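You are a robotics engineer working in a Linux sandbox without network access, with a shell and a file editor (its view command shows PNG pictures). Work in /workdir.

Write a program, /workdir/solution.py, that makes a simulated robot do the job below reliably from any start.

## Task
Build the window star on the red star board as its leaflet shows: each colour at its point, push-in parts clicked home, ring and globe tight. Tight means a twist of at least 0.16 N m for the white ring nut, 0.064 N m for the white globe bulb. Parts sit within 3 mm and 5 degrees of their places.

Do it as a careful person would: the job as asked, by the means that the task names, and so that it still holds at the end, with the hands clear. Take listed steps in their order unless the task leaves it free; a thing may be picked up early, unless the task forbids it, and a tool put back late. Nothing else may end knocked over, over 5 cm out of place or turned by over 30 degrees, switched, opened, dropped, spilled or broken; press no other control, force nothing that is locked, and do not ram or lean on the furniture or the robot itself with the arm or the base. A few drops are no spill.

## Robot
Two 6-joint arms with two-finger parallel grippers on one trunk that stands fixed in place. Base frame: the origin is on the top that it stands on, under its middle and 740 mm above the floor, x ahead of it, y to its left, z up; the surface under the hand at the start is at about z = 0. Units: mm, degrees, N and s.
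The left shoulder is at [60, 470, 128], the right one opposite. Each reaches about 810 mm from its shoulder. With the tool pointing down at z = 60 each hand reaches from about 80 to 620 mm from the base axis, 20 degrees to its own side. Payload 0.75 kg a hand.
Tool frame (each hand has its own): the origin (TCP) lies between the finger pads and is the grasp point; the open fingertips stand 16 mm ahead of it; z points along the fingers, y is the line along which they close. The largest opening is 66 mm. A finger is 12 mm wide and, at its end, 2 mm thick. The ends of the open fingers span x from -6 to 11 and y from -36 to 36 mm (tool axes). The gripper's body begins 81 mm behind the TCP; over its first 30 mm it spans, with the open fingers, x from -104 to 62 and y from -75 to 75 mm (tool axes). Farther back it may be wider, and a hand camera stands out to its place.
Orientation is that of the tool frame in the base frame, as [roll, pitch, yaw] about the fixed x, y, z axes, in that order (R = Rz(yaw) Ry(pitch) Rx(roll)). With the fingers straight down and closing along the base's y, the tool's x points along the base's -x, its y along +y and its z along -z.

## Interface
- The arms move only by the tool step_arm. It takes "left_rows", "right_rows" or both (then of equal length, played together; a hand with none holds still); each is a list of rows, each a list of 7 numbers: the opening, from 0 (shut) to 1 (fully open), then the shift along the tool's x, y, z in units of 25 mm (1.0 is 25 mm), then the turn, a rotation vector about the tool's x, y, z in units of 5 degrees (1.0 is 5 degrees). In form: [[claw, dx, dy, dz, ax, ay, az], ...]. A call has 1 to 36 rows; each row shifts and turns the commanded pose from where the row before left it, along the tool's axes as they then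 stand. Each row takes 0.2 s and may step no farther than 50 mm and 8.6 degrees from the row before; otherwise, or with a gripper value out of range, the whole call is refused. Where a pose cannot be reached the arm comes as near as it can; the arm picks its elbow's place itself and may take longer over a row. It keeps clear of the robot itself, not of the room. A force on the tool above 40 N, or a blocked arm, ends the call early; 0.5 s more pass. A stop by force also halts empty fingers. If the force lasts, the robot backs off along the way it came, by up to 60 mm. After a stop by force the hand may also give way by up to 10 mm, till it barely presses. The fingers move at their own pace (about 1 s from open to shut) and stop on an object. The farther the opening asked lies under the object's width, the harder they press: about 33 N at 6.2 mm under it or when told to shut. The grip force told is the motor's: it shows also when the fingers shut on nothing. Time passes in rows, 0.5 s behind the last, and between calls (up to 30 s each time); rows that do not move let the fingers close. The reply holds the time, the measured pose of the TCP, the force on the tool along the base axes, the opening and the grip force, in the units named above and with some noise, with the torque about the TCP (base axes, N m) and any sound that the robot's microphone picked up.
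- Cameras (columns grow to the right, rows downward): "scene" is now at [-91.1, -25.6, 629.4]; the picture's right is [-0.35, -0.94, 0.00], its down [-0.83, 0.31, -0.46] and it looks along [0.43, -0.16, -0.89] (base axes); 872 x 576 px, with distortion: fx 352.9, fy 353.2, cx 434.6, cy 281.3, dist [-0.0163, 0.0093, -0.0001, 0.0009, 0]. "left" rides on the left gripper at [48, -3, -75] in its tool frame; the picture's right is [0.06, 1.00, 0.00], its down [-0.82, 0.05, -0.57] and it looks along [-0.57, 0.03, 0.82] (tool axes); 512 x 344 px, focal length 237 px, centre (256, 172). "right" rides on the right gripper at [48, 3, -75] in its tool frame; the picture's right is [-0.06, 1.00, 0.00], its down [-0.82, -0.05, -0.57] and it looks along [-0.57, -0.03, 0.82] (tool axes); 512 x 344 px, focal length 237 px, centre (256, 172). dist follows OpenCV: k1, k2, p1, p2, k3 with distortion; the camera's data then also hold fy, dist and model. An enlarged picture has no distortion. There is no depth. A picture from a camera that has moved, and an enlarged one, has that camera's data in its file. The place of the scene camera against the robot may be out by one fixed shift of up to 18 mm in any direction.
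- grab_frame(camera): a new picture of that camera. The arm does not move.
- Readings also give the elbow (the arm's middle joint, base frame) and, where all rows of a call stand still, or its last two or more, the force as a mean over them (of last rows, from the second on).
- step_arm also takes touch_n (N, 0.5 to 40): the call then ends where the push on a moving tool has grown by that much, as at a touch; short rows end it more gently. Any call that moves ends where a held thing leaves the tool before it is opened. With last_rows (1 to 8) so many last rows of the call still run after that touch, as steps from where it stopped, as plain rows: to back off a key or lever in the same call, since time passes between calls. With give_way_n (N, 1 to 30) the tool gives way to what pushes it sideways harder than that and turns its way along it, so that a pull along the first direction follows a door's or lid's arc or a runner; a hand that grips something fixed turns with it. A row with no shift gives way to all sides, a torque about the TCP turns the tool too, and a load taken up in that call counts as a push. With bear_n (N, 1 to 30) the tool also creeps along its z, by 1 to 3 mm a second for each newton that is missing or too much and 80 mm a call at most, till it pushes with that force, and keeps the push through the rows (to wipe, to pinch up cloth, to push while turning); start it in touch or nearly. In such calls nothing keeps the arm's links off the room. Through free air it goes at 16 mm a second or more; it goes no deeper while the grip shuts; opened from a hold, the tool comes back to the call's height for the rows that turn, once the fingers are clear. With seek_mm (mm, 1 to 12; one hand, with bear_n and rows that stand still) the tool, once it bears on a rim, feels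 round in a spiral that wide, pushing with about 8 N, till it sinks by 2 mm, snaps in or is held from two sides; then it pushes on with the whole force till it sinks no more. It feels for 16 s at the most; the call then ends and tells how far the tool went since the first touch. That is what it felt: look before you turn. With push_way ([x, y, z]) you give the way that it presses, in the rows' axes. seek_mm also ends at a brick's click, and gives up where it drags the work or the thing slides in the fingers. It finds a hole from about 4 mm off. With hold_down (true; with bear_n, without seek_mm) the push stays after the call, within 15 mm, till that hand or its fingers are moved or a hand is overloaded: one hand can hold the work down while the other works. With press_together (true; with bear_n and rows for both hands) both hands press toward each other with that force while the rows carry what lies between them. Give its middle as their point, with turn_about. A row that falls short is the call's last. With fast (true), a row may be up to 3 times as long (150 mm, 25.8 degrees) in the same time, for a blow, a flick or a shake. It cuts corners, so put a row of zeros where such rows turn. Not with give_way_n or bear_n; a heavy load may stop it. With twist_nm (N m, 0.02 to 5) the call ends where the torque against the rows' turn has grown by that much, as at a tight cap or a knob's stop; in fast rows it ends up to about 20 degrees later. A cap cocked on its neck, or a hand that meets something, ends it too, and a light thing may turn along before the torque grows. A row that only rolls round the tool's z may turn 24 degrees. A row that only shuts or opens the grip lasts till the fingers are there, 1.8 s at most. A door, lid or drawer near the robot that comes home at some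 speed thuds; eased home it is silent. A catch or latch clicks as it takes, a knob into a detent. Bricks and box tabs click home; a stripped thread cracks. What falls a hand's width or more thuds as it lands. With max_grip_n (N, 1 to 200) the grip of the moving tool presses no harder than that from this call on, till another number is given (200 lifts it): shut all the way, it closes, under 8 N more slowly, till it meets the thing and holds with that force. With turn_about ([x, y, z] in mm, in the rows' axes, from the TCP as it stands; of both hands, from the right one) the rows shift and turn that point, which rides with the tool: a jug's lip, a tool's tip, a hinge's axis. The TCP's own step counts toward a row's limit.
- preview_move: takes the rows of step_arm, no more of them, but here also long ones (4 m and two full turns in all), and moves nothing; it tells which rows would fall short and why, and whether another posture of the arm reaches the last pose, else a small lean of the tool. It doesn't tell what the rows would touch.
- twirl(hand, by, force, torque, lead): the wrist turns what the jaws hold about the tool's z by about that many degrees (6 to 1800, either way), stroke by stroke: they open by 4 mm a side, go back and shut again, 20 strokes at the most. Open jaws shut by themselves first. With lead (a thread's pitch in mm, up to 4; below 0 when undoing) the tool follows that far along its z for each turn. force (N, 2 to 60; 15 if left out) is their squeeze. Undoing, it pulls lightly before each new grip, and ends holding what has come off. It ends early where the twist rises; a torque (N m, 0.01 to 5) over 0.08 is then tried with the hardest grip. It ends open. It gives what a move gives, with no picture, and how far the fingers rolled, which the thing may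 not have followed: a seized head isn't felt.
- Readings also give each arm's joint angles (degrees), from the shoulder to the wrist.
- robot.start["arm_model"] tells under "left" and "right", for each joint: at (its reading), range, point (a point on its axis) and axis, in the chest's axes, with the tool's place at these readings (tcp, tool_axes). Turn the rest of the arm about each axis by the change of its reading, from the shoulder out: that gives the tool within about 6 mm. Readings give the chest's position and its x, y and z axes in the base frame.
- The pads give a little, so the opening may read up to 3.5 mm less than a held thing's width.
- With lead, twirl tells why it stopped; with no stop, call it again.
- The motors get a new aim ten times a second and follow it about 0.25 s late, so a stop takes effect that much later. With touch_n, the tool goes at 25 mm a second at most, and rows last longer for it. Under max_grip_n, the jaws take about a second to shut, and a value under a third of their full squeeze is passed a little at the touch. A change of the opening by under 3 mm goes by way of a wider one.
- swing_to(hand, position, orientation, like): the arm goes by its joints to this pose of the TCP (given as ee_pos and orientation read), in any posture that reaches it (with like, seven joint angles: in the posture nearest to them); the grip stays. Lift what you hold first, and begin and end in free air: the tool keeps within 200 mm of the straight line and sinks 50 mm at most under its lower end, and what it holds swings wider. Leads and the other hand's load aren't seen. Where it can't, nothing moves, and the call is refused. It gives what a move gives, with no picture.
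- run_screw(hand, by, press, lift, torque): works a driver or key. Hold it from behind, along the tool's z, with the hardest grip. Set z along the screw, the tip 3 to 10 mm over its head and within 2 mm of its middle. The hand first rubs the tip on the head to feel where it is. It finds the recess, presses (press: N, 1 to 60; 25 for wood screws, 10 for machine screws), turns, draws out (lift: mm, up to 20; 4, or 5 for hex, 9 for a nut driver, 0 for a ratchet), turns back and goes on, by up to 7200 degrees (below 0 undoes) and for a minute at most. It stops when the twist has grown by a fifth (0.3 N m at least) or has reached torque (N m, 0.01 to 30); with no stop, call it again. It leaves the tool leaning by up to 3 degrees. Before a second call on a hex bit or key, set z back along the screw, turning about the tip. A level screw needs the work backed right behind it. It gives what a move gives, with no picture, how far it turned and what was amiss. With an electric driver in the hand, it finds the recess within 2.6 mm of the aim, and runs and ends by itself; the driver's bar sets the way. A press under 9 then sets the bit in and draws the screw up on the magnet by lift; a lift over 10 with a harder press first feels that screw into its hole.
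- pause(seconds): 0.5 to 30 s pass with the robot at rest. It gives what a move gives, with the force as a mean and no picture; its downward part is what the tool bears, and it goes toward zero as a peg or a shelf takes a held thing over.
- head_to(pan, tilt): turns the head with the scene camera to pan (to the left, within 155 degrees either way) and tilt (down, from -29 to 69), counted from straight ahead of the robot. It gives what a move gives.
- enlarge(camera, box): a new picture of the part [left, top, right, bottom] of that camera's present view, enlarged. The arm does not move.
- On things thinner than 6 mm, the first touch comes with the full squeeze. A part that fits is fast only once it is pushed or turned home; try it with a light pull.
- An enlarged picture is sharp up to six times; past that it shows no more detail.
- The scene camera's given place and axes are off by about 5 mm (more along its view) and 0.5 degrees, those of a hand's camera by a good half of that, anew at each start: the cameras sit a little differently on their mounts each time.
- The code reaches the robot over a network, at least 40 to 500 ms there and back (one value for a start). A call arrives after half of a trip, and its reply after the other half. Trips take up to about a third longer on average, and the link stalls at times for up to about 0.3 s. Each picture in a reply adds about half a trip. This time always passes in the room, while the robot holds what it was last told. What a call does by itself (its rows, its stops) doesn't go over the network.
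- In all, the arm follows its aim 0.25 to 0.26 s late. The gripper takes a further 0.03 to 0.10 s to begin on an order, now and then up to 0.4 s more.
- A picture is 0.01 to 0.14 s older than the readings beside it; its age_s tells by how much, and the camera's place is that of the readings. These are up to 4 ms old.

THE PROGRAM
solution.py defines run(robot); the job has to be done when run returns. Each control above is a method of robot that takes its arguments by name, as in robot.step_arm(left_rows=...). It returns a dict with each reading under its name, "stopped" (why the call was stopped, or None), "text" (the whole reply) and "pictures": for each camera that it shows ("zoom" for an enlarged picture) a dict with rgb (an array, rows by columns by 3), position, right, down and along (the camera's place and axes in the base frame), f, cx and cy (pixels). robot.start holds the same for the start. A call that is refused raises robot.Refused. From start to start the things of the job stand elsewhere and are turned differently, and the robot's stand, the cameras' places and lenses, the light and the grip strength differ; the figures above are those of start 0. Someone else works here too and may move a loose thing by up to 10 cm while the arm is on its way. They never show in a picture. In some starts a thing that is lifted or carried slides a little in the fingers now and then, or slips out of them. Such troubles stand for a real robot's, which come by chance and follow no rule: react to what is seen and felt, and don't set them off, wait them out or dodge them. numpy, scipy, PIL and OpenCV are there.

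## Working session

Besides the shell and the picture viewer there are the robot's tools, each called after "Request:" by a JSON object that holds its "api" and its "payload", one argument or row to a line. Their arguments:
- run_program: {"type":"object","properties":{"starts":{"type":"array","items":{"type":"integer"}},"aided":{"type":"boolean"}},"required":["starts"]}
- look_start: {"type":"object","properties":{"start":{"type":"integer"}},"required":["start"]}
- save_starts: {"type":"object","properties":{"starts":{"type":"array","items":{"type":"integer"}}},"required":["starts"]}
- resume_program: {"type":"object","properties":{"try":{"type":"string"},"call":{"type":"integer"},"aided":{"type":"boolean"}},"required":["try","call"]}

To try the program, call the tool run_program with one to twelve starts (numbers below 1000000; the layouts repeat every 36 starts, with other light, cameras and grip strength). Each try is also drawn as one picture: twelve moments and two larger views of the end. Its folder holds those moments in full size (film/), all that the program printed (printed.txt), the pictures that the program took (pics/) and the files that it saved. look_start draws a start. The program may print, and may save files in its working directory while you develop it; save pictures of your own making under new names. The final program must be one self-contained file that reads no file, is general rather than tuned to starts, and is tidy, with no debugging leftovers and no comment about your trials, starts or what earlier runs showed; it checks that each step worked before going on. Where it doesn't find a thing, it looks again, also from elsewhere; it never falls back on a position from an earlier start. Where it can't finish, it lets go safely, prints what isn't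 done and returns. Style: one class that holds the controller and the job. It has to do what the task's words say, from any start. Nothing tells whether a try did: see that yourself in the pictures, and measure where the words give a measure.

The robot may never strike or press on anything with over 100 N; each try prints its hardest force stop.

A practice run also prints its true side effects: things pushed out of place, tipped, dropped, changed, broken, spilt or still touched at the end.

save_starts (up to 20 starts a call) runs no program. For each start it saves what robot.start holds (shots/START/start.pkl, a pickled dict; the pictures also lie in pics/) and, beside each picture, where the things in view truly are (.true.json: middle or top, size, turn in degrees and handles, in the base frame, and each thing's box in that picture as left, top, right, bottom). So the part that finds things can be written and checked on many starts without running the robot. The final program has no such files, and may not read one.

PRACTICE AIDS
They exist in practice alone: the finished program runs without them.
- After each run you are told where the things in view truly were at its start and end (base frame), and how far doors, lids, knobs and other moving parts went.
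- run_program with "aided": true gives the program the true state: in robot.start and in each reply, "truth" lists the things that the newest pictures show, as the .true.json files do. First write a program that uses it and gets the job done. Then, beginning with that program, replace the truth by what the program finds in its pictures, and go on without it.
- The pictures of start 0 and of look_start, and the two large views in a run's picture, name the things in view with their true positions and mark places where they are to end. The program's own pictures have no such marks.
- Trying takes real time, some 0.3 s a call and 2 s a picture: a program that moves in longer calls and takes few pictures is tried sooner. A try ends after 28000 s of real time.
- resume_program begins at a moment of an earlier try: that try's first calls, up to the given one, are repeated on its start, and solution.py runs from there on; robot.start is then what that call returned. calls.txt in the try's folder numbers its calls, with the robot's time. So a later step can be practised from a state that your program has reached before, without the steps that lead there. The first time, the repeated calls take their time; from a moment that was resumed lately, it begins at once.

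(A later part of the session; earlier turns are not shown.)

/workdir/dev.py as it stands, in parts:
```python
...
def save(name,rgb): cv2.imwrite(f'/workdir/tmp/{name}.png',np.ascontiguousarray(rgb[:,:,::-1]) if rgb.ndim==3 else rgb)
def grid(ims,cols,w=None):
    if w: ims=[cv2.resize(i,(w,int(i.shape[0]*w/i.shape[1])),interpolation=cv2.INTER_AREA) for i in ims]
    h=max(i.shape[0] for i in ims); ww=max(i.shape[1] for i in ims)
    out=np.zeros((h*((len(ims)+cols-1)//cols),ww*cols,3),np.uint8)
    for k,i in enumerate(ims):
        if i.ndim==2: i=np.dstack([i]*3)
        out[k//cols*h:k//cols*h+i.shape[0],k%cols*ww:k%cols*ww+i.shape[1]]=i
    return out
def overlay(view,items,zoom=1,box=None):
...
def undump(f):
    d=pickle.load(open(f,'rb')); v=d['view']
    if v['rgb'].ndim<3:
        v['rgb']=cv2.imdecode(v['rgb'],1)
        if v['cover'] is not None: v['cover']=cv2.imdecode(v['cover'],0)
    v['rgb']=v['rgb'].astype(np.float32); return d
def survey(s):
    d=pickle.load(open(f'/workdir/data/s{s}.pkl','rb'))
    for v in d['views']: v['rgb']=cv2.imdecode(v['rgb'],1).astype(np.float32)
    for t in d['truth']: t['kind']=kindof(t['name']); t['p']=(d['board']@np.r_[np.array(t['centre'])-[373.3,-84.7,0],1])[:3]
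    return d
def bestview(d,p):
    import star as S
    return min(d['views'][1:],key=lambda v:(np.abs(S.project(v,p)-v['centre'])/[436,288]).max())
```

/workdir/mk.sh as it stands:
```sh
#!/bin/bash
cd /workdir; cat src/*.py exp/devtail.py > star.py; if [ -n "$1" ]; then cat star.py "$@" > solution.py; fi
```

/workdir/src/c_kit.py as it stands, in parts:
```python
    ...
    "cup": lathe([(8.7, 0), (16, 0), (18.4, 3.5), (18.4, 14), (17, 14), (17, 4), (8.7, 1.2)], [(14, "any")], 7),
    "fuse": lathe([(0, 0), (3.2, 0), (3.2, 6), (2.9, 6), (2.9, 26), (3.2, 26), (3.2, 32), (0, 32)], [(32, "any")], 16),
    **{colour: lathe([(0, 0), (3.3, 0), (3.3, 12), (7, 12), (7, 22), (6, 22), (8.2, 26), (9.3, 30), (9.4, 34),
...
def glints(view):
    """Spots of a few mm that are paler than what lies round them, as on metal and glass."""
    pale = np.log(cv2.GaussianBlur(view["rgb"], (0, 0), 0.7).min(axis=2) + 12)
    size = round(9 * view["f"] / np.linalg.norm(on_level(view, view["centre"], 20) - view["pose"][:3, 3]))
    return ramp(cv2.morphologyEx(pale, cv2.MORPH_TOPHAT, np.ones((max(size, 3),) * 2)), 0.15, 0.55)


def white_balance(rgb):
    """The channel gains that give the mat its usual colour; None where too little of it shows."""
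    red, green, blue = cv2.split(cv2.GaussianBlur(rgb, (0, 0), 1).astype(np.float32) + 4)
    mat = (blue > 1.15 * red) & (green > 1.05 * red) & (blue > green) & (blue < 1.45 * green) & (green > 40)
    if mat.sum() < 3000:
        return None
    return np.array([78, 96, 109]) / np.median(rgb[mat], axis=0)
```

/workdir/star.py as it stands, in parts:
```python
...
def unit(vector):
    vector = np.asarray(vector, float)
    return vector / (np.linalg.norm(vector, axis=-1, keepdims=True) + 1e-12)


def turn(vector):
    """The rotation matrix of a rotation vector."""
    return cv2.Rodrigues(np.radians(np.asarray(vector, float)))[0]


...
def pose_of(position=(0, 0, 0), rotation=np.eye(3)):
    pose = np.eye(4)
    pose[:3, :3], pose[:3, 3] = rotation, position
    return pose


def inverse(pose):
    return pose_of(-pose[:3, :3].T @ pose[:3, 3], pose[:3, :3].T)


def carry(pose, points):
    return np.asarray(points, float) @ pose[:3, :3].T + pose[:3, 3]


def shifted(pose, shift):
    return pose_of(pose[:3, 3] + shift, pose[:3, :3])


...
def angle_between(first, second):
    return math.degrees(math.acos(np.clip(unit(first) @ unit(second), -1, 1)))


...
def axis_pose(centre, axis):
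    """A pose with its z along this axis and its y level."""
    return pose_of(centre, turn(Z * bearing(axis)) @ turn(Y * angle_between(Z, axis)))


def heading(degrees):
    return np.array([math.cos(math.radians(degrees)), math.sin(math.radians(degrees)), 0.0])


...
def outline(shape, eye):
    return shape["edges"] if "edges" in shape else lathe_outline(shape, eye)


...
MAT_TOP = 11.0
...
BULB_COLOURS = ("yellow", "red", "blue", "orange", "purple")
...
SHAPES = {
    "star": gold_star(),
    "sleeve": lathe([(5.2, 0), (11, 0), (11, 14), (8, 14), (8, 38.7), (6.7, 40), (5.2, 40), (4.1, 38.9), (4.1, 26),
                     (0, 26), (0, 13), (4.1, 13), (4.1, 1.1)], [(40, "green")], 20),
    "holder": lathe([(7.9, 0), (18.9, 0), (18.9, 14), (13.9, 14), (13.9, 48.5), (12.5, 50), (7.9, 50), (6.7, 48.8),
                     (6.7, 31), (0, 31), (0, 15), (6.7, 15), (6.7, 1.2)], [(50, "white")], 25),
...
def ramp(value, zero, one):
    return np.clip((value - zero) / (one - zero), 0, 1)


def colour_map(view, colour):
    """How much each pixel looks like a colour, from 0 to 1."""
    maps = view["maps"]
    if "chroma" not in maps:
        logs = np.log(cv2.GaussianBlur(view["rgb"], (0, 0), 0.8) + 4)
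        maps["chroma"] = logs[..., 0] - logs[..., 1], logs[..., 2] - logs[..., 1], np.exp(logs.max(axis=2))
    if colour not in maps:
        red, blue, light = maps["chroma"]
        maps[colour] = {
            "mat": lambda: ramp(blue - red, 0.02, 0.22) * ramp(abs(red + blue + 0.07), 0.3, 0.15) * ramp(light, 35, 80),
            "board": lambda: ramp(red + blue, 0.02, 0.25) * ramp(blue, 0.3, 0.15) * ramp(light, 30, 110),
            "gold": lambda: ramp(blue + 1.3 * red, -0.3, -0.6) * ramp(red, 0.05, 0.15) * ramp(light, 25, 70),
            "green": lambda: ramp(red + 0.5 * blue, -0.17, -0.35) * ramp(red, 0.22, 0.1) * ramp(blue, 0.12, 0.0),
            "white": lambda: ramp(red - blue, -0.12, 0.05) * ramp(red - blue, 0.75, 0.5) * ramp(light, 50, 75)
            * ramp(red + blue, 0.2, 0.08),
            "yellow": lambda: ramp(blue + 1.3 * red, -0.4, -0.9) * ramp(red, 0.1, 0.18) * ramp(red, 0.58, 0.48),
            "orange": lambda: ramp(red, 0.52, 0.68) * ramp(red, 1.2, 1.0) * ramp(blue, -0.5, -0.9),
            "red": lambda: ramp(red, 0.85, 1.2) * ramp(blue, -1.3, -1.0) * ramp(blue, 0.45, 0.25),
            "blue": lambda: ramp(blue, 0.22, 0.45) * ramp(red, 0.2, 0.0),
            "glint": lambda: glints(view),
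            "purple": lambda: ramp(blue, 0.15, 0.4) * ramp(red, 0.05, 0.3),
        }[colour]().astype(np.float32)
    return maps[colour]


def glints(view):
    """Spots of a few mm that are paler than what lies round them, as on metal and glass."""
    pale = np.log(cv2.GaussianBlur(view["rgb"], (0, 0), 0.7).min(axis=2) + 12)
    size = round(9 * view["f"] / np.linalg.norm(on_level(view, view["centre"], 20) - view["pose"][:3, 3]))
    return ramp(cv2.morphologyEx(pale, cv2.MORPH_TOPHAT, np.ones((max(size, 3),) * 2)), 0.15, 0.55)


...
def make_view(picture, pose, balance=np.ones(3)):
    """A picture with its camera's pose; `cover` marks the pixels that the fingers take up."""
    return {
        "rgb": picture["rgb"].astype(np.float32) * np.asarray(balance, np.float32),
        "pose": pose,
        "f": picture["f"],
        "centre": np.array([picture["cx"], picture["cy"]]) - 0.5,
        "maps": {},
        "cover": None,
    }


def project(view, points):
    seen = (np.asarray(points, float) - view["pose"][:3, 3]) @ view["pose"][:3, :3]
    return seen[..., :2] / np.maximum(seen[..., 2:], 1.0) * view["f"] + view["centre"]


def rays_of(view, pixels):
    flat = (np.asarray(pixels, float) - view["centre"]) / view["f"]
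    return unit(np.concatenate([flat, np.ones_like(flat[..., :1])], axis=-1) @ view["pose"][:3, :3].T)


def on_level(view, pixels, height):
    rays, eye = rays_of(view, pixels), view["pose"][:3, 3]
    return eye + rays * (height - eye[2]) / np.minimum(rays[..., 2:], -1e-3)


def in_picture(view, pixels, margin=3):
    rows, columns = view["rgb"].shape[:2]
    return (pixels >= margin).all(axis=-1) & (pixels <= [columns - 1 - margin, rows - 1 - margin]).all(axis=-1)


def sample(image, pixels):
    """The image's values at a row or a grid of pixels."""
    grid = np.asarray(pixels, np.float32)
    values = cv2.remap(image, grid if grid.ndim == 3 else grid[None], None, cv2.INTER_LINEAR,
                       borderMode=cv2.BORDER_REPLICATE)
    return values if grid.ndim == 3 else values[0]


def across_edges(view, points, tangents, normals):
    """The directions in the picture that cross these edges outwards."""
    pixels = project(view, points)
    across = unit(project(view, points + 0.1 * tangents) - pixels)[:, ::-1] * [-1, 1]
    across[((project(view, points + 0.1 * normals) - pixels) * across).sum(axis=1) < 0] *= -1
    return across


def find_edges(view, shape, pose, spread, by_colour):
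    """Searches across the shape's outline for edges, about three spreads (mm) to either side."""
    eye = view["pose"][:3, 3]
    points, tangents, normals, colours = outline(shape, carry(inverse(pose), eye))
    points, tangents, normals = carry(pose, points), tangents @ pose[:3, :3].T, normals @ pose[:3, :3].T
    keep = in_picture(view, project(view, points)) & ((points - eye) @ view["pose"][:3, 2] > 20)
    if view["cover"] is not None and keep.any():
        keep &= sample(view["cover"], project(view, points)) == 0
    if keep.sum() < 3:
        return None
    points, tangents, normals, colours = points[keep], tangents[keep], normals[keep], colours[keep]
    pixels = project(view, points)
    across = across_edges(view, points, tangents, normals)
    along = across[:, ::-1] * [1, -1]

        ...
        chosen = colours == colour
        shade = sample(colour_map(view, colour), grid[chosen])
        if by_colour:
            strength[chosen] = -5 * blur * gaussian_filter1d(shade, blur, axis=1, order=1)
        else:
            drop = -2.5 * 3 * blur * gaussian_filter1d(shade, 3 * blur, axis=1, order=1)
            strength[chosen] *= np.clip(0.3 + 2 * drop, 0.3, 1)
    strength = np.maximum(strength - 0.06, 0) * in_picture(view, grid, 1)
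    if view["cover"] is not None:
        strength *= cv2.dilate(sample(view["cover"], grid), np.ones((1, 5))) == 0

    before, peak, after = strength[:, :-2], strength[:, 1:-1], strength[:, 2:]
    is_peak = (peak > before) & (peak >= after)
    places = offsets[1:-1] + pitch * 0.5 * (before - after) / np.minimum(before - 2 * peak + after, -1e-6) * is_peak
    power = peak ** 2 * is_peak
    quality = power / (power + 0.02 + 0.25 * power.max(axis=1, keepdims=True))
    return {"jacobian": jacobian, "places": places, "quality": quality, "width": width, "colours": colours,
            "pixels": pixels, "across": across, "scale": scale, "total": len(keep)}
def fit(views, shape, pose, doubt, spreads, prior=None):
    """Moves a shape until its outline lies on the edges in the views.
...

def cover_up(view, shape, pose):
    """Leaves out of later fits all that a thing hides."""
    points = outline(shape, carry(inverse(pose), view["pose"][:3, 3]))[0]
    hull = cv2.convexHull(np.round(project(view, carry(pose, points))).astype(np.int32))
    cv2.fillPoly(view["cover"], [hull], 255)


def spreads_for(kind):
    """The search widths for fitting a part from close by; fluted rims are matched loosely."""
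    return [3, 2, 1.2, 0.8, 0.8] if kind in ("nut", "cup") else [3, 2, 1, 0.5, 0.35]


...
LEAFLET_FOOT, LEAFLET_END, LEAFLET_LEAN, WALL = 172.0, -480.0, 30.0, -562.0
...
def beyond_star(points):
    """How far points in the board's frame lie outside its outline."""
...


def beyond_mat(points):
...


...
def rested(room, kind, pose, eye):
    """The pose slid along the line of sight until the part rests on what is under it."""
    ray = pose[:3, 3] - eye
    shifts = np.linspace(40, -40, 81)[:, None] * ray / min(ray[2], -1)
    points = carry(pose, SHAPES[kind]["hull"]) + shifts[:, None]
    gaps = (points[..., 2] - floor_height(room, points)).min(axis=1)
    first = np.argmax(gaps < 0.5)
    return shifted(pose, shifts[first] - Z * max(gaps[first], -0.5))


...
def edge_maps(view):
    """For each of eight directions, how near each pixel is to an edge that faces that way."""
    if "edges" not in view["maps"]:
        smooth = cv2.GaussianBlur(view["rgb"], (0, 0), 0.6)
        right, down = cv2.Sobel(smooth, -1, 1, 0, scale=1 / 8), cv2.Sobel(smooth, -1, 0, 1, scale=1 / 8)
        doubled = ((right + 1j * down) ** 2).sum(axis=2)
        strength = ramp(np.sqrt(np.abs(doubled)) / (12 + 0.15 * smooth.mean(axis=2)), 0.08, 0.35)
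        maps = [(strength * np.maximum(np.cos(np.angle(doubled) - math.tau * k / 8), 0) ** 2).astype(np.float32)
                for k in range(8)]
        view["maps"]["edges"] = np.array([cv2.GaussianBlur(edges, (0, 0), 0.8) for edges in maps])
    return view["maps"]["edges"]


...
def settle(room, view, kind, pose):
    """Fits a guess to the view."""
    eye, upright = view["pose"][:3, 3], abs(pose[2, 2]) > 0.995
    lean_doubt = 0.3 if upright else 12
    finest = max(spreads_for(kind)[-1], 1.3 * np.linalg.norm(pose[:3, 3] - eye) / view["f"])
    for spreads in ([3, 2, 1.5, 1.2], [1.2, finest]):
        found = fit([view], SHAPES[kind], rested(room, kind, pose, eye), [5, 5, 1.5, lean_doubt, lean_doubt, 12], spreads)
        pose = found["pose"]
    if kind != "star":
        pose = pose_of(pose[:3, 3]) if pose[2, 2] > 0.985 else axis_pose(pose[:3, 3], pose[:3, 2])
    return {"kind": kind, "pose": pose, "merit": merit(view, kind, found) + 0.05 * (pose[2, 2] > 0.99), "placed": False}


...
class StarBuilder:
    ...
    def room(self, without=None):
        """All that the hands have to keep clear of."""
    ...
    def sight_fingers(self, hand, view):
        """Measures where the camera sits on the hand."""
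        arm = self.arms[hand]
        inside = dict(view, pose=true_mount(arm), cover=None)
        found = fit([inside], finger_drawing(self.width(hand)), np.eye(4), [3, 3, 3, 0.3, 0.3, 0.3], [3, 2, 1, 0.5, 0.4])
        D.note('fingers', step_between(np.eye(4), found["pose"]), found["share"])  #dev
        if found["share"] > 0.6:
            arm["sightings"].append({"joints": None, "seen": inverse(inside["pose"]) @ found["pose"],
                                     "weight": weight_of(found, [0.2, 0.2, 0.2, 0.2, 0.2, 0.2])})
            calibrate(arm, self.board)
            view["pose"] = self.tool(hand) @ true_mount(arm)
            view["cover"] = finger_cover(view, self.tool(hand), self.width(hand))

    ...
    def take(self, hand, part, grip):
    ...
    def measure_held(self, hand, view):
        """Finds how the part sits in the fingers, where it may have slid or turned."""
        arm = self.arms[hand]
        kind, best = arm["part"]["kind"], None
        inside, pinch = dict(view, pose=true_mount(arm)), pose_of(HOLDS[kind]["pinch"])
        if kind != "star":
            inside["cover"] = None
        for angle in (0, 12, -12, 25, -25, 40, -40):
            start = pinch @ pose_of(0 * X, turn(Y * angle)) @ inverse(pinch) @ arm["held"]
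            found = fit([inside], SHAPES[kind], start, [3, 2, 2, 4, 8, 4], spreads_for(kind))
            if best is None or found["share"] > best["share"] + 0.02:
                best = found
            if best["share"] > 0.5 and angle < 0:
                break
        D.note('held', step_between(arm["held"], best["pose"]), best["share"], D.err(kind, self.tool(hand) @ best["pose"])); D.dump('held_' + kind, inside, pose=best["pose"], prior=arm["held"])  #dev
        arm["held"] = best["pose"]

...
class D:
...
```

View /workdir/tmp/a.png

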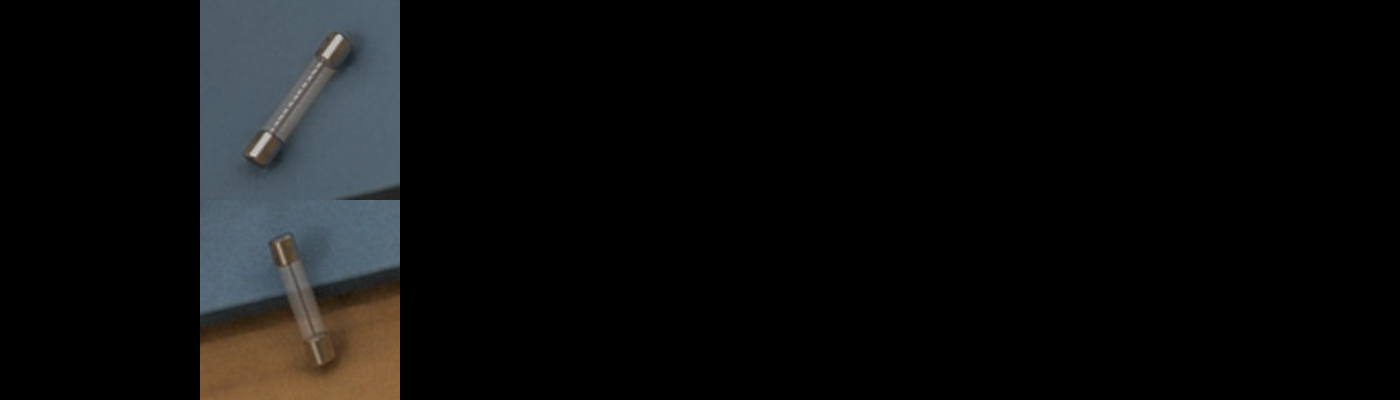

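```bash
cd /workdir; sed -i "s|np.abs(S.project(v,p)-v\['centre'\])/\[436,288\]|np.abs(S.project(v,p)-[436,288])/[436,288]|" dev.py
cat > src/fb_find.py <<'E'
# ---------------------------------------------------------------- finding parts

# The colour that gives a part away, the share of its outline that usually shows, and the angles
# from the upright at which it can rest.
LOOKS = {
    "star": ("gold", 0.9, (0,)),
    "globe": ("white", 0.95, (0, 70, 125, 180)),
    "holder": ("white", 0.65, (0, 98, 180)),
    "nut": ("white", 0.68, (0, 30, 90)),
    **{colour: (colour, 0.68, (0, 40, 84)) for colour in BULB_COLOURS},
    "sleeve": ("green", 0.78, (0, 97, 180)),
    "cup": ("glint", 0.58, (0, 22, 45, 90, 180)),
    "fuse": ("glint", 0.55, (90, 60, 120)),
}


def floor_height(room, points):
    local = carry(inverse(room["board"]), points)
    return np.where(beyond_star(local) < 0, room["deck"], np.where(beyond_mat(local) < 0, MAT_TOP, 0.0))


def off_bench(room, points):
    """How far points lie beyond the table's free top: behind the leaflets, the walls or the basket."""
    local = carry(inverse(room["board"]), points)
    x, y = local[..., 0], local[..., 1]
    behind = np.minimum((local - X * LEAFLET_FOOT) @ turn(Y * LEAFLET_LEAN) @ X, y - LEAFLET_END + 10)
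    return np.max([behind, WALL - y, y - 435, -440 - x, x - 365], axis=0)


def rested(room, kind, pose, eye):
    """The pose slid along the line of sight until the part rests on what is under it."""
    hull, ray = carry(pose, SHAPES[kind]["hull"]), pose[:3, 3] - eye
    foot = hull[hull[:, 2] < hull[:, 2].min() + 2].mean(axis=0)
    for level in (room["deck"], MAT_TOP, 0.0):
        shift = ray * (level - hull[:, 2].min()) / min(ray[2], -1)
        if floor_height(room, [foot + shift, pose[:3, 3] + shift]).min() >= level:
            return shifted(pose, shift)


def edge_maps(view):
    """For each of eight directions, how near each pixel is to an edge that faces that way."""
    if "edges" not in view["maps"]:
        smooth = cv2.GaussianBlur(view["rgb"], (0, 0), 0.6)
        right, down = cv2.Sobel(smooth, -1, 1, 0, scale=1 / 8), cv2.Sobel(smooth, -1, 0, 1, scale=1 / 8)
        doubled = ((right + 1j * down) ** 2).sum(axis=2)
        strength = ramp(np.sqrt(np.abs(doubled)) / (12 + 0.15 * smooth.mean(axis=2)), 0.08, 0.35) * (view["cover"] == 0)
        maps = [(strength * np.maximum(np.cos(np.angle(doubled) - math.tau * k / 8), 0) ** 2).astype(np.float32)
                for k in range(8)]
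        view["maps"]["edges"] = np.array([cv2.GaussianBlur(edges, (0, 0), 0.8) for edges in maps])
    return view["maps"]["edges"]


def seeds_of(view, colour, open_ground):
    """The pixels round which a colour gathers, the strongest first."""
    blur, least = {"gold": (25, 0.4), "glint": (3, 0.1)}.get(colour, (4, 0.3))
    shade = cv2.GaussianBlur(colour_map(view, colour) * (open_ground & (view["cover"] == 0)), (0, 0), blur)
    pixels = np.argwhere((shade > least) & (shade == cv2.dilate(shade, np.ones((21, 21)))))
    return [pixel[::-1] for pixel in sorted(pixels, key=lambda pixel: -shade[tuple(pixel)])[:14]]


def ways_to_rest(kind, tilts):
    if kind == "star":
        return [turn(Z * yaw) for yaw in range(0, 72, 4)]
    span = 180 if kind == "fuse" else 360
    return [turn(Z * yaw) @ turn(Y * tilt) for tilt in tilts
            for yaw in np.linspace(0, span, round(17 * math.sin(math.radians(tilt))) + 1, False)]


def guesses_at(view, kind, seed, rotations):
    """For each rotation, the pose near a seed that suits a coarse view best, with its score; the best first."""
    edges, width = edge_maps(view), view["rgb"].shape[1]
    shifts, guesses = np.array(list(itertools.product(range(-22, 23, 2), repeat=2))), []

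    def pick(maps, pixels, layers=0):
        places = np.round(pixels).astype(int) @ [1, width] + layers * edges[0].size
        return maps.take(places + (shifts @ [1, width])[:, None], mode="clip")

    for rotation in rotations:
        pose = pose_of(seed, rotation)
        points, tangents, normals, colours = outline(SHAPES[kind], carry(inverse(pose), view["pose"][:3, 3]))
        pixels = project(view, carry(pose, points))
        across = across_edges(view, carry(pose, points), tangents @ rotation.T, normals @ rotation.T)
        hits = pick(edges, pixels, np.round(np.arctan2(across[:, 1], across[:, 0]) * 16 / math.tau).astype(int) % 8)
        scores, painted = hits.mean(axis=1), (colours != "inner") & (colours != "any")
        for colour in set(colours[painted]):
            inside, outside = (pick(colour_map(view, colour), (pixels + way * across)[colours == colour]) for way in (-2.5, 2.5))
            scores += 0.6 * (inside - 0.5 * outside).sum(axis=1) / painted.sum()
        if kind == "globe":
            scores += (hits[:, ~painted] - 0.15).sum(axis=1) / 80
        centre = on_level(view, project(view, seed) + shifts[scores.argmax()], seed[2])
        guesses.append((scores.max(), pose_of(centre, rotation)))
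    return sorted(guesses, key=lambda guess: -guess[0])


def merit(view, kind, found):
    """How well a fit shows that the part is there: about 1 for a part in plain sight."""
    if found["count"] < 15:
        return 0.0
    edges, pose, score = found["edges"], found["pose"], found["share"]
    painted = (edges["colours"] != "inner") & (edges["colours"] != "any")
    if kind == "fuse":
        aside = unit(np.cross(pose[:3, 2], pose[:3, 3] - view["pose"][:3, 3]))
        spots = [[carry(pose, Z * z) + aside * y for y in (-6.5, -1.5, 0, 1.5, 6.5)] for z in (-22, -13, -6, -2, 2, 6, 13, 22)]
        shades = np.log(sample(view["rgb"], project(view, spots)) + 8)
        caps = np.abs(shades[[1, -2], 1:4] - shades[[0, -1], 1:4]).mean(axis=(1, 2))
        glass = shades[2:6].min(axis=2).mean(axis=0)
        score *= ramp(caps.min(), 0.05, 0.18) * ramp(glass[1:4].mean() - glass[[0, 4]].max(), 0.0, 0.12)
    elif kind == "cup":
        disc = [heading(angle) * radius for angle in range(0, 360, 15) for radius in (10, 13, 16)]
        score *= ramp(sample(colour_map(view, "glint"), project(view, carry(pose, disc))).mean(), 0.01, 0.08)
    elif painted.any():
        if kind == "globe":
            score = found["matched"][painted].mean() + (found["matched"][~painted] - 0.3).sum() / 120
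        inside = edges["pixels"] - 2 * edges["scale"][:, None] * edges["across"]
        fill = [sample(colour_map(view, colour), inside[edges["colours"] == colour]) for colour in set(edges["colours"][painted])]
        score *= ramp(np.concatenate(fill).mean(), 0.1, 0.5)
    return score * ramp(len(painted) / edges["total"], 0.3, 0.7) / LOOKS[kind][1]


def settle(room, view, kind, pose):
    """Fits a guess to the view."""
    eye, lean_doubt = view["pose"][:3, 3], 0.3 if abs(pose[2, 2]) > 0.995 else 12
    finest = max(spreads_for(kind)[-1], 1.3 / scale_at(view, pose[:3, 3]))
    for spreads in ([3, 2, 1.5, 1.2], [1.2, finest]):
        found = fit([view], SHAPES[kind], rested(room, kind, pose, eye), [5, 5, 1.5, lean_doubt, lean_doubt, 12], spreads)
        pose = found["pose"]
    if kind != "star":
        pose = pose_of(pose[:3, 3]) if pose[2, 2] > 0.99 else axis_pose(pose[:3, 3], pose[:3, 2])
    score = merit(view, kind, found) + 0.08 * (pose[2, 2] > 0.99)
    score *= ramp(off_bench(room, carry(pose, SHAPES[kind]["hull"])).max(), 16, 8)
    return {"kind": kind, "pose": pose, "eye": eye, "merit": score, "placed": False}


def recognise(room, view, kind, ray, tilts):
    """The best fit of a part near a line of sight."""
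    eye, reach = view["pose"][:3, 3], 190 if kind == "star" else 62
    seed = eye + ray * (8 + 0.8 * SHAPES[kind]["high"] - eye[2]) / min(ray[2], -0.1)
    guesses = guesses_at(cut(view, seed, reach, 62 / reach), kind, seed, ways_to_rest(kind, tilts))
    fine = cut(view, seed, reach, min(scale_at(view, seed), 2.5))
    fits = [settle(room, fine, kind, pose) for rank, (score, pose) in enumerate(guesses)
            if (rank < 4 or pose[2, 2] > 0.99 and kind != "star") and score > max(0.25, guesses[0][0] - 0.15)]
    return max(fits, key=lambda part: part["merit"], default={"merit": 0.0})


def in_full_view(view, part):
    return in_picture(view, project(view, carry(part["pose"], SHAPES[part["kind"]]["hull"])), 0).all()


def find_parts(room, view, kinds, known, least=0.72):
    """The parts of these kinds that a view shows in full, apart from the known ones; upright ones are tried first."""
    view = dict(view, cover=view["cover"].copy())
    for part in known:
        if part["kind"] != "star":
            cover_up(view, SHAPES[part["kind"]], part["pose"], 2)
    small, parts = shrunk(view, min(0.8 / scale_at(view, middle_of(view)), 1)), []
    ground = on_level(small, np.indices(small["cover"].shape)[::-1].transpose(1, 2, 0), 6 if least > 0.7 else 40)
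    open_ground = (off_bench(room, ground) < -3) & (scale_at(view, ground) > 0.5)
    for upright in (True, False):
        for colour in dict.fromkeys(LOOKS[kind][0] for kind in LOOKS if kind in kinds):
            for pixel in seeds_of(small, colour, open_ground):
                if small["cover"][pixel[1], pixel[0]]:
                    continue
                best = max((recognise(room, view, kind, rays_of(small, pixel), LOOKS[kind][2][:1 if upright else None])
                            for kind in kinds if LOOKS[kind][0] == colour), key=lambda part: part["merit"])
                D.seen.append((colour, upright, on_level(small, pixel, 15), best))  #dev
                if best["merit"] > (0.98 if upright else least) and not any(overlap(best, other) for other in (*known, *parts)):
                    parts += [best] * bool(in_full_view(view, best))
                    for picture in (view, small):
                        cover_up(picture, SHAPES[best["kind"]], best["pose"], 2)
    return parts


def overlap(part, other):
    return np.linalg.norm(part["pose"][:3, 3] - other["pose"][:3, 3]) < 12


E
python - <<'E'
import re
p='/workdir/src/d_fit.py'; s=open(p).read()
s=s.replace('''`cover` marks the pixels that the fingers take up."""''','''`cover` marks the pixels that are left out of fits."""''')
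s=s.replace('''        "cover": None,
''','''        "cover": np.zeros(picture["rgb"].shape[:2], np.uint8),
''')
s=s.replace('''def in_picture(view''','''def middle_of(view):
    return on_level(view, np.array(view["cover"].shape[::-1]) / 2, 15)


def scale_at(view, points):
    """Pixels to the mm."""
    return view["f"] / np.maximum((points - view["pose"][:3, 3]) @ view["pose"][:3, 2], 30)


def shrunk(view, factor):
    """The view at a lower resolution."""
    rgb = cv2.resize(view["rgb"], None, fx=factor, fy=factor, interpolation=cv2.INTER_AREA)
    cover = cv2.resize(view["cover"], rgb.shape[1::-1], interpolation=cv2.INTER_NEAREST)
    return dict(view, rgb=rgb, cover=cover, maps={}, f=view["f"] * factor, centre=(view["centre"] + 0.5) * factor - 0.5)


def cut(view, centre, radius, scale):
    """A square of the view round a point, at so many pixels to the mm."""
    half = math.ceil(radius * scale_at(view, centre))
    corner = np.round(project(view, centre)) - half
    shift, size = np.c_[np.eye(2), -corner], (2 * half, 2 * half)
    square = dict(view, centre=view["centre"] - corner, cover=cv2.warpAffine(view["cover"], shift, size, borderValue=255),
                  rgb=cv2.warpAffine(view["rgb"], shift, size, flags=cv2.INTER_NEAREST, borderMode=cv2.BORDER_REPLICATE))
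    return shrunk(square, scale / scale_at(view, centre))


def in_picture(view''')
s=s.replace('if view["cover"] is not None and keep.any():','if keep.any():')
s=s.replace('''    if view["cover"] is not None:
        strength *= cv2''','''    strength *= cv2''')
s=s.replace('''def cover_up(view, shape, pose):''','''def cover_up(view, shape, pose, margin=0.0):''')
s=s.replace('''    cv2.fillPoly(view["cover"], [hull], 255)
''','''    if (pose[:3, 3] - view["pose"][:3, 3]) @ view["pose"][:3, 2] > 30:
        cv2.fillPoly(view["cover"], [hull], 255)
        cv2.polylines(view["cover"], [hull], True, 255, 1 + round(2 * margin * scale_at(view, pose[:3, 3])))
''')
open(p,'w').write(s)
p='/workdir/src/c_kit.py'; s=open(p).read()
s=s.replace('"glint": lambda: glints(view),','"glint": lambda: glints(view) * ramp(red - blue, -0.25, -0.1) * ramp(red - blue, 0.9, 0.7),')
s=s.replace('''    size = round(9 * view["f"] / np.linalg.norm(on_level(view, view["centre"], 20) - view["pose"][:3, 3]))
''','''    size = round(9 * scale_at(view, middle_of(view)))
''')
open(p,'w').write(s)
p='/workdir/src/g_control.py'; s=open(p).read()
s=s.replace('cover=None)','cover=0 * view["cover"])'); open(p,'w').write(s)
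p='/workdir/src/h_job.py'; s=open(p).read()
s=s.replace('inside["cover"] = None','inside["cover"] = 0 * view["cover"]'); open(p,'w').write(s)
p='/workdir/dev.py'; s=open(p).read()
s=s.replace("v['rgb']=cv2.imdecode(v['rgb'],1).astype(np.float32)\n","v['rgb']=cv2.imdecode(v['rgb'],1).astype(np.float32); v['cover']=np.zeros(v['rgb'].shape[:2],np.uint8)\n")
s=s.replace("    v['rgb']=v['rgb'].astype(np.float32); return d","    if v['cover'] is None: v['cover']=np.zeros(v['rgb'].shape[:2],np.uint8)\n    v['rgb']=v['rgb'].astype(np.float32); return d")
open(p,'w').write(s)
E
cat > exp/det1.py <<'E'
import sys,time; sys.path[:0]=['/workdir']
from dev import *
import star as S, collections
ims=[]; M=collections.defaultdict(list)
for s in sys.argv[1:]:
    d=survey(s); room=dict(board=d['board'],deck=23); t=time.time(); P=[]; S.D.seen.clear()
    for i,v in enumerate(d['views']):
        parts=S.find_parts(room,v,[k for k in S.LOOKS if (k=='star')==(i==0)],P); P+=parts
        for p in parts: p['view']=v
    out=[]; left=list(d['truth']); need=collections.Counter(q['kind'] for q in S.STEPS)
    for p in sorted(P,key=lambda p:-p['merit']):
        m=[t for t in left if t['kind']==p['kind'] and np.linalg.norm(t['p']-p['pose'][:3,3])<20]; tl=S.angle_between(S.Z,p['pose'][:3,2]); need[p['kind']]-=1; txt=None
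        if p['kind']=='fuse': tl=abs(90-tl)
        if m:
            left=[t for t in left if t is not m[0]]; e=np.linalg.norm(m[0]['p']-p['pose'][:3,3])*(p['kind']!='star')
            if e>2.5 or tl>3 or m[0]['tilt']: txt=f"{p['kind'][:3]} {p['merit']:.2f} e{e:.0f} t{tl:.0f}/{m[0]['tilt']}"
        elif need[p['kind']]<0 or p['kind'] not in('sleeve','orange','purple') or tl>3: txt=f"{'?' if need[p['kind']]<0 else '~'}{p['kind'][:3]} {p['merit']:.2f} {p['pose'][:2,3].round().astype(int)} t{tl:.0f}"
        if need[p['kind']]>=0: M[p['kind']].append(p['merit'])
        if txt:
            out.append(txt); im=overlay(p['view'],[(S.SHAPES[p['kind']],p['pose'])],box=(p['pose'][:3,3],40,200)); cv2.putText(im,s+' '+txt,(2,12),0,.4,(255,255,0),1,cv2.LINE_AA); ims.append(im)
    print(s,f'{time.time()-t:.1f}s',len(S.D.seen),len(P),'; '.join(out),'MISSED',[(t['kind'],t['centre']) for t in left],+need)
    for t in left: im=overlay(bestview(d,t['p']),[],box=(t['p'],40,200)); cv2.putText(im,s+' missed',(2,12),0,.4,(255,0,0),1,cv2.LINE_AA); ims.append(im)
for k,m in M.items(): print(k,np.percentile(m,[0,10,50,100]).round(2),end='; ')
save('a',grid(ims[:40],8))
E
./mk.sh; python exp/det1.py 0 1 2 3 4 5 6 7 8 9 10 11
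```

```text
0 17.2s 166 21 cup 1.07 e3 t0/0; cup 1.05 e3 t0/0; cup 1.02 e3 t0/0; cup 1.01 e1 t43/45; fus 0.91 e9 t27/0; ?cup 0.78 [270  89] t60 MISSED [] Counter()
1 18.5s 166 20 ?cup 0.75 [258  92] t60 MISSED [('fuse', [262.0, 178.0, 14.0])] Counter({'fuse': 1})
2 16.1s 153 21 cup 0.97 e3 t0/0; ?cup 0.76 [323 -16] t97; ?cup 0.72 [258  90] t61 MISSED [('blue', [516.0, -365.0, 38.0])] Counter({'blue': 1})
3 14.5s 153 20 cup 1.00 e1 t36/36; ?cup 0.84 [261  98] t61 MISSED [('fuse', [213.0, 25.0, 3.0])] Counter({'fuse': 1})
4 14.2s 155 22 hol 1.23 e3 t0/0; red 0.97 e4 t0/0; ?cup 0.96 [333  -7] t98; ?cup 0.87 [269  99] t60; fus 0.76 e8 t22/0 MISSED [] Counter()
5 15.5s 156 20 cup 1.02 e1 t35/35; ?cup 0.96 [338 -12] t97; ?cup 0.87 [273  94] t60 MISSED [('fuse', [513.0, 99.0, 14.0]), ('blue', [532.0, -447.0, 22.0])] Counter({'fuse': 1, 'blue': 1})
6 12.2s 154 21 hol 1.16 e1 t98/97; ~sle 1.12 [ 440 -574] t96; cup 1.02 e3 t0/0; red 0.93 e1 t86/86; ?cup 0.83 [271  94] t60; ?cup 0.77 [335 -12] t98 MISSED [('fuse', [217.0, -1.0, 3.0])] Counter({'fuse': 1})
7 20.7s 184 20 hol 1.23 e3 t0/0; sle 1.11 e1 t95/95; sle 1.09 e3 t0/0; cup 0.95 e1 t44/45; ?cup 0.78 [247  85] t61 MISSED [('fuse', [234.0, 78.0, 12.0])] Counter({'fuse': 1})
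8 17.9s 165 22 hol 1.25 e3 t0/0; sle 1.06 e3 t0/0; cup 1.03 e1 t32/31; cup 0.97 e1 t30/31; sle 0.95 e3 t0/0; ?cup 0.83 [328  -3] t98; ?cup 0.81 [484 -67] t86; ?cup 0.73 [263 102] t60 MISSED [('red', [519.0, -272.0, 38.0])] Counter({'red': 1})
9 13.3s 163 21 hol 1.23 e3 t0/0; ~cup 1.18 [ 356 -505] t51; ?cup 0.77 [255  97] t61 MISSED [('blue', [532.0, -412.0, 22.0])] Counter({'blue': 1})
10 14.1s 162 19 ~sle 0.87 [ 204 -519] t95; ?cup 0.76 [271  74] t55 MISSED [('fuse', [245.0, 19.0, 14.0])] Counter({'fuse': 1, 'purple': 1})
11 13.8s 152 22 glo 1.24 e1 t180/180; ?cup 0.83 [267  90] t60; ?cup 0.79 [331 -16] t96; fus 0.75 e9 t26/150 MISSED [] Counter()
holder [1.15 1.16 1.24 1.29]; globe [0.89 1.05 1.23 1.31]; star [1.15 1.15 1.16 1.16]; sleeve [0.87 1.05 1.09 1.22]; yellow [0.92 1.01 1.1  1.14]; nut [0.95 0.99 1.03 1.09]; cup [0.94 1.   1.07 1.18]; orange [0.9  0.94 1.   1.06]; red [0.93 0.97 1.01 1.15]; purple [0.97 0.98 1.   1.11]; blue [0.87 0.92 0.97 1.05]; fuse [0.75 0.76 0.94 1.05]; 
```

View /workdir/tmp/a.png

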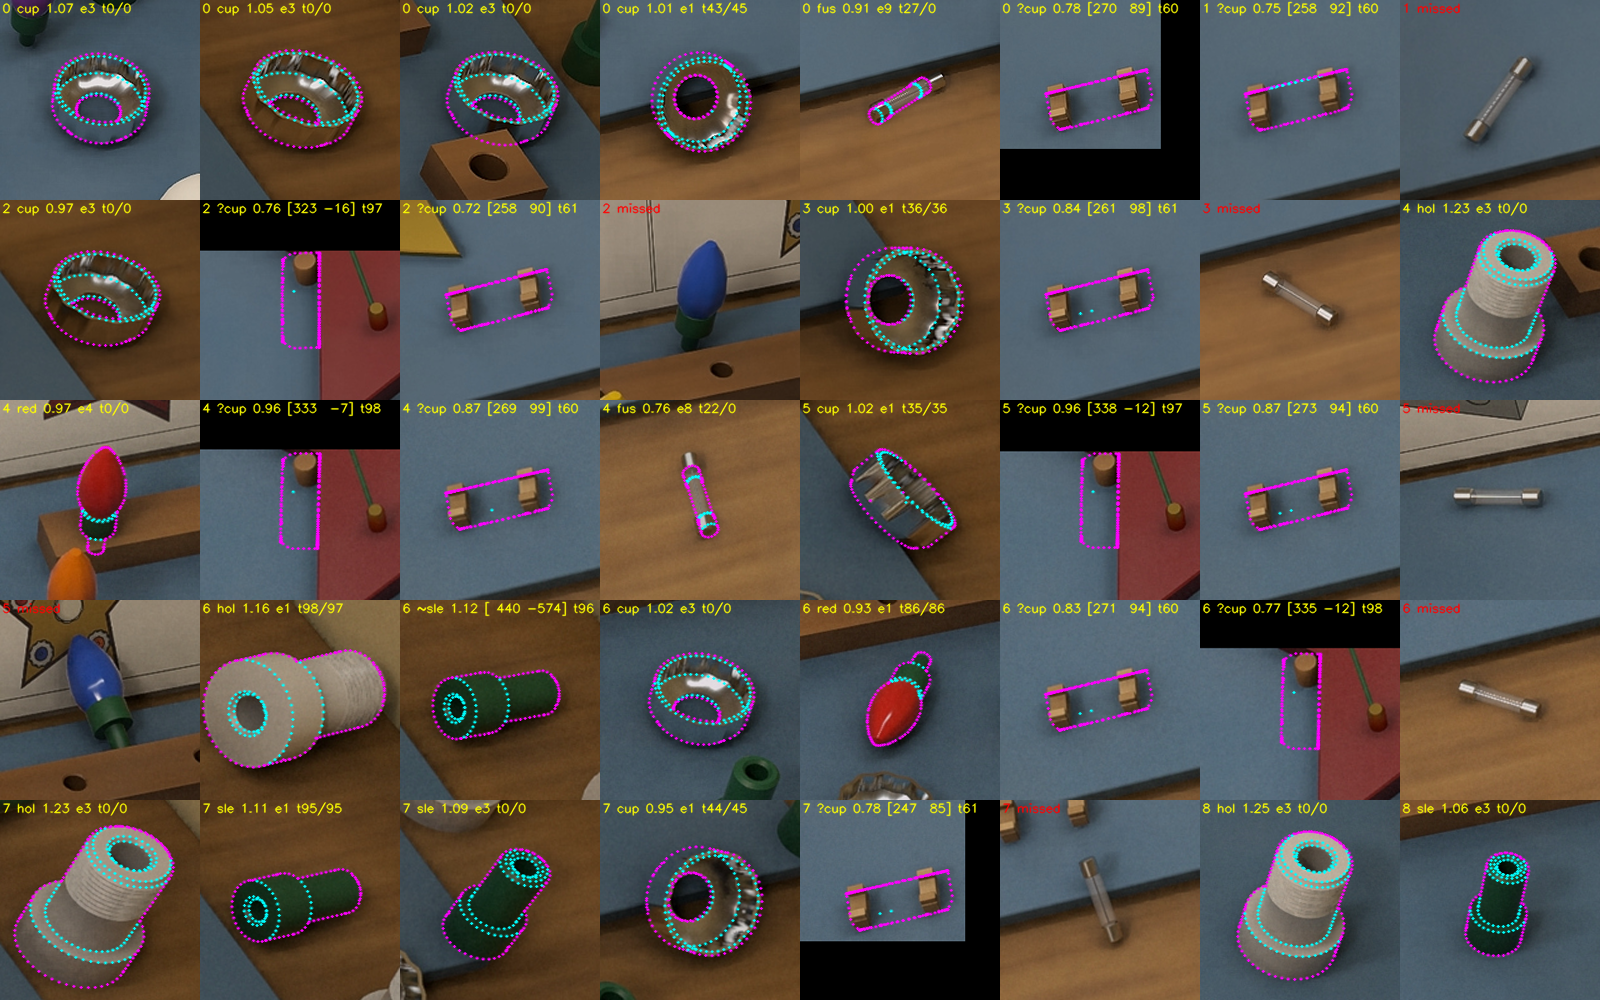

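```bash
cd /workdir; python - <<'E'
p='/workdir/src/c_kit.py'; s=open(p).read()
s=s.replace('''"glint": lambda: glints(view) * ramp(red - blue, -0.25, -0.1) * ramp(red - blue, 0.9, 0.7),''',
'''"silver": lambda: glints(view) * ramp(red - blue, -0.25, -0.1) * ramp(red - blue, 0.65, 0.45),
            "glass": lambda: ramp(faded(view, red - blue), 0.04, 0.2) * ramp(light, 45, 70) * ramp(abs(red + blue), 0.5, 0.3),''')
s=s.replace('''def white_balance(rgb):''','''def faded(view, warmth):
    """How much greyer each pixel is than what lies round it."""
    size = 2 * round(9 * scale_at(view, middle_of(view))) + 3
    around = cv2.medianBlur(np.clip(warmth * 80 + 100, 0, 255).astype(np.uint8), min(size, 255)) / 80 - 1.25
    return (around - warmth) * np.sign(around - 0.2) * ramp(warmth, 0.3 + np.maximum(around, 0.5), np.maximum(around, 0.5))


def white_balance(rgb):''')
s=s.replace('''(0, 32)], [(32, "any")], 16)''','''(0, 32)], [(32, "glass")], 16)''')
s=s.replace("as on metal and glass","as on polished metal")
open(p,'w').write(s)
p='/workdir/src/fb_find.py'; s=open(p).read()
s=s.replace('"cup": ("glint"','"cup": ("silver"').replace('"fuse": ("glint"','"fuse": ("glass"').replace('"glint": (3, 0.1)','"silver": (3, 0.08), "glass": (3, 0.3)').replace('colour_map(view, "glint")','colour_map(view, "silver")')
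s=s.replace('''    eye, reach = view["pose"][:3, 3], 190 if kind == "star" else 62''','''    eye, reach = view["pose"][:3, 3], {"star": 190, "fuse": 38}.get(kind, 62)''')
s=s.replace('''    seed = eye + ray * (8 + 0.8 * SHAPES[kind]["high"] - eye[2])''','''    seed = eye + ray * (8 + 0.8 * SHAPES[kind]["high"] * (kind != "fuse") - eye[2])''')
s=s.replace('''    ground = on_level(small, np.indices(small["cover"].shape)[::-1].transpose(1, 2, 0), 6 if least > 0.7 else 40)
    open_ground = (off_bench(room, ground) < -3) & (scale_at(view, ground) > 0.5)
''','''    pixels = np.indices(small["cover"].shape)[::-1].transpose(1, 2, 0)
    low, high = ((off_bench(room, points) < -3) & (scale_at(view, points) > 0.5)
                 for points in (on_level(small, pixels, 6), on_level(small, pixels, 50)))
''')
s=s.replace("seeds_of(small, colour, open_ground):\n                if",'seeds_of(small, colour, low if colour in ("white", "silver", "glass") and least > 0.7 else high):\n                if')
s=s.replace('''    for spreads in ([3, 2, 1.5, 1.2], [1.2, finest]):''','''    for spreads in ([1.5, 1, 0.7, 0.7], [0.6, finest]) if kind == "fuse" else ([3, 2, 1.5, 1.2], [1.2, finest]):''')
open(p,'w').write(s)
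p='/workdir/exp/det1.py'; s=open(p).read()
s=s.replace("e>2.5 or","e>3.6 or p['kind']=='fuse' or").replace("len(S.D.seen),len(P)","dict(collections.Counter(x[0][:3] for x in S.D.seen if not x[1])),len(P)")
open(p,'w').write(s)
E
./mk.sh; python exp/det1.py 0 1 2 3 4 5 6 7 8 9 10 11
```

```text
0 23.8s {'whi': 9, 'blu': 1, 'gla': 48, 'sil': 19, 'red': 6, 'yel': 25, 'gre': 5} 20 cup 1.01 e1 t43/45; fus 0.84 e9 t38/0 MISSED [] Counter()
1 26.0s {'whi': 12, 'ora': 1, 'gre': 6, 'sil': 16, 'gla': 52, 'pur': 2, 'red': 2, 'yel': 25} 20 fus 0.95 e7 t23/0 MISSED [] Counter()
2 27.5s {'whi': 11, 'blu': 1, 'ora': 1, 'gre': 6, 'sil': 21, 'gla': 52, 'red': 2, 'yel': 28} 19  MISSED [('fuse', [184.0, -161.0, 3.0])] Counter({'fuse': 1})
3 26.6s {'whi': 8, 'gla': 51, 'sil': 19, 'red': 6, 'gre': 6, 'yel': 24} 19 cup 1.00 e1 t36/36 MISSED [('fuse', [213.0, 25.0, 3.0])] Counter({'fuse': 1})
4 24.9s {'whi': 8, 'yel': 27, 'gre': 7, 'sil': 17, 'gla': 53, 'pur': 2, 'red': 3} 19  MISSED [('fuse', [197.0, 5.0, 3.0])] Counter({'fuse': 1})
5 27.2s {'whi': 11, 'blu': 2, 'pur': 1, 'gre': 6, 'sil': 16, 'gla': 59, 'red': 2, 'yel': 24} 20 cup 1.02 e1 t35/35; fus 0.80 e2 t0/0; blu 0.72 e19 t29/75 MISSED [] Counter()
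6 22.2s {'whi': 10, 'red': 3, 'pur': 1, 'gre': 7, 'sil': 16, 'gla': 55, 'blu': 1, 'yel': 24} 19 hol 1.16 e1 t98/97; ~sle 1.12 [ 440 -574] t96; red 0.93 e1 t86/86 MISSED [('fuse', [217.0, -1.0, 3.0])] Counter({'fuse': 1})
7 25.5s {'whi': 15, 'gre': 8, 'sil': 20, 'gla': 55, 'blu': 1, 'red': 2, 'yel': 29} 20 sle 1.11 e1 t95/95; fus 0.96 e10 t1/39; cup 0.95 e1 t44/45 MISSED [] Counter()
8 23.9s {'whi': 17, 'ora': 1, 'gre': 6, 'sil': 21, 'gla': 53, 'blu': 1, 'red': 2, 'yel': 24} 19 cup 1.03 e1 t32/31; cup 0.97 e1 t30/31 MISSED [('fuse', [184.0, -133.0, 3.0])] Counter({'fuse': 1})
9 17.9s {'whi': 9, 'blu': 1, 'pur': 2, 'gre': 7, 'sil': 18, 'gla': 55, 'red': 2, 'ora': 1, 'yel': 28} 20 ~cup 1.18 [ 356 -505] t51; blu 0.93 e2 t73/73 MISSED [('fuse', [178.0, -58.0, 3.0])] Counter({'fuse': 1})
10 20.1s {'whi': 10, 'gre': 7, 'sil': 16, 'gla': 55, 'red': 2, 'pur': 1, 'yel': 28} 20 ~pur 0.98 [ 538 -279] t73; ~sle 0.87 [ 204 -519] t95; fus 0.85 e8 t24/0 MISSED [] Counter()
11 21.2s {'whi': 10, 'sil': 17, 'gla': 53, 'red': 2, 'blu': 1, 'yel': 24, 'gre': 5} 20 glo 1.24 e1 t180/180; fus 0.73 e8 t29/150 MISSED [] Counter()
holder [1.15 1.16 1.24 1.29]; globe [0.89 1.05 1.23 1.31]; star [1.15 1.15 1.16 1.16]; sleeve [0.87 1.05 1.09 1.22]; yellow [0.92 1.01 1.1  1.14]; nut [0.95 0.99 1.03 1.09]; cup [0.94 1.   1.07 1.18]; orange [0.9  0.94 1.   1.06]; red [0.93 0.97 1.01 1.15]; purple [0.97 0.98 1.   1.11]; blue [0.72 0.88 0.96 1.05]; fuse [0.73 0.77 0.84 0.96]; 
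```

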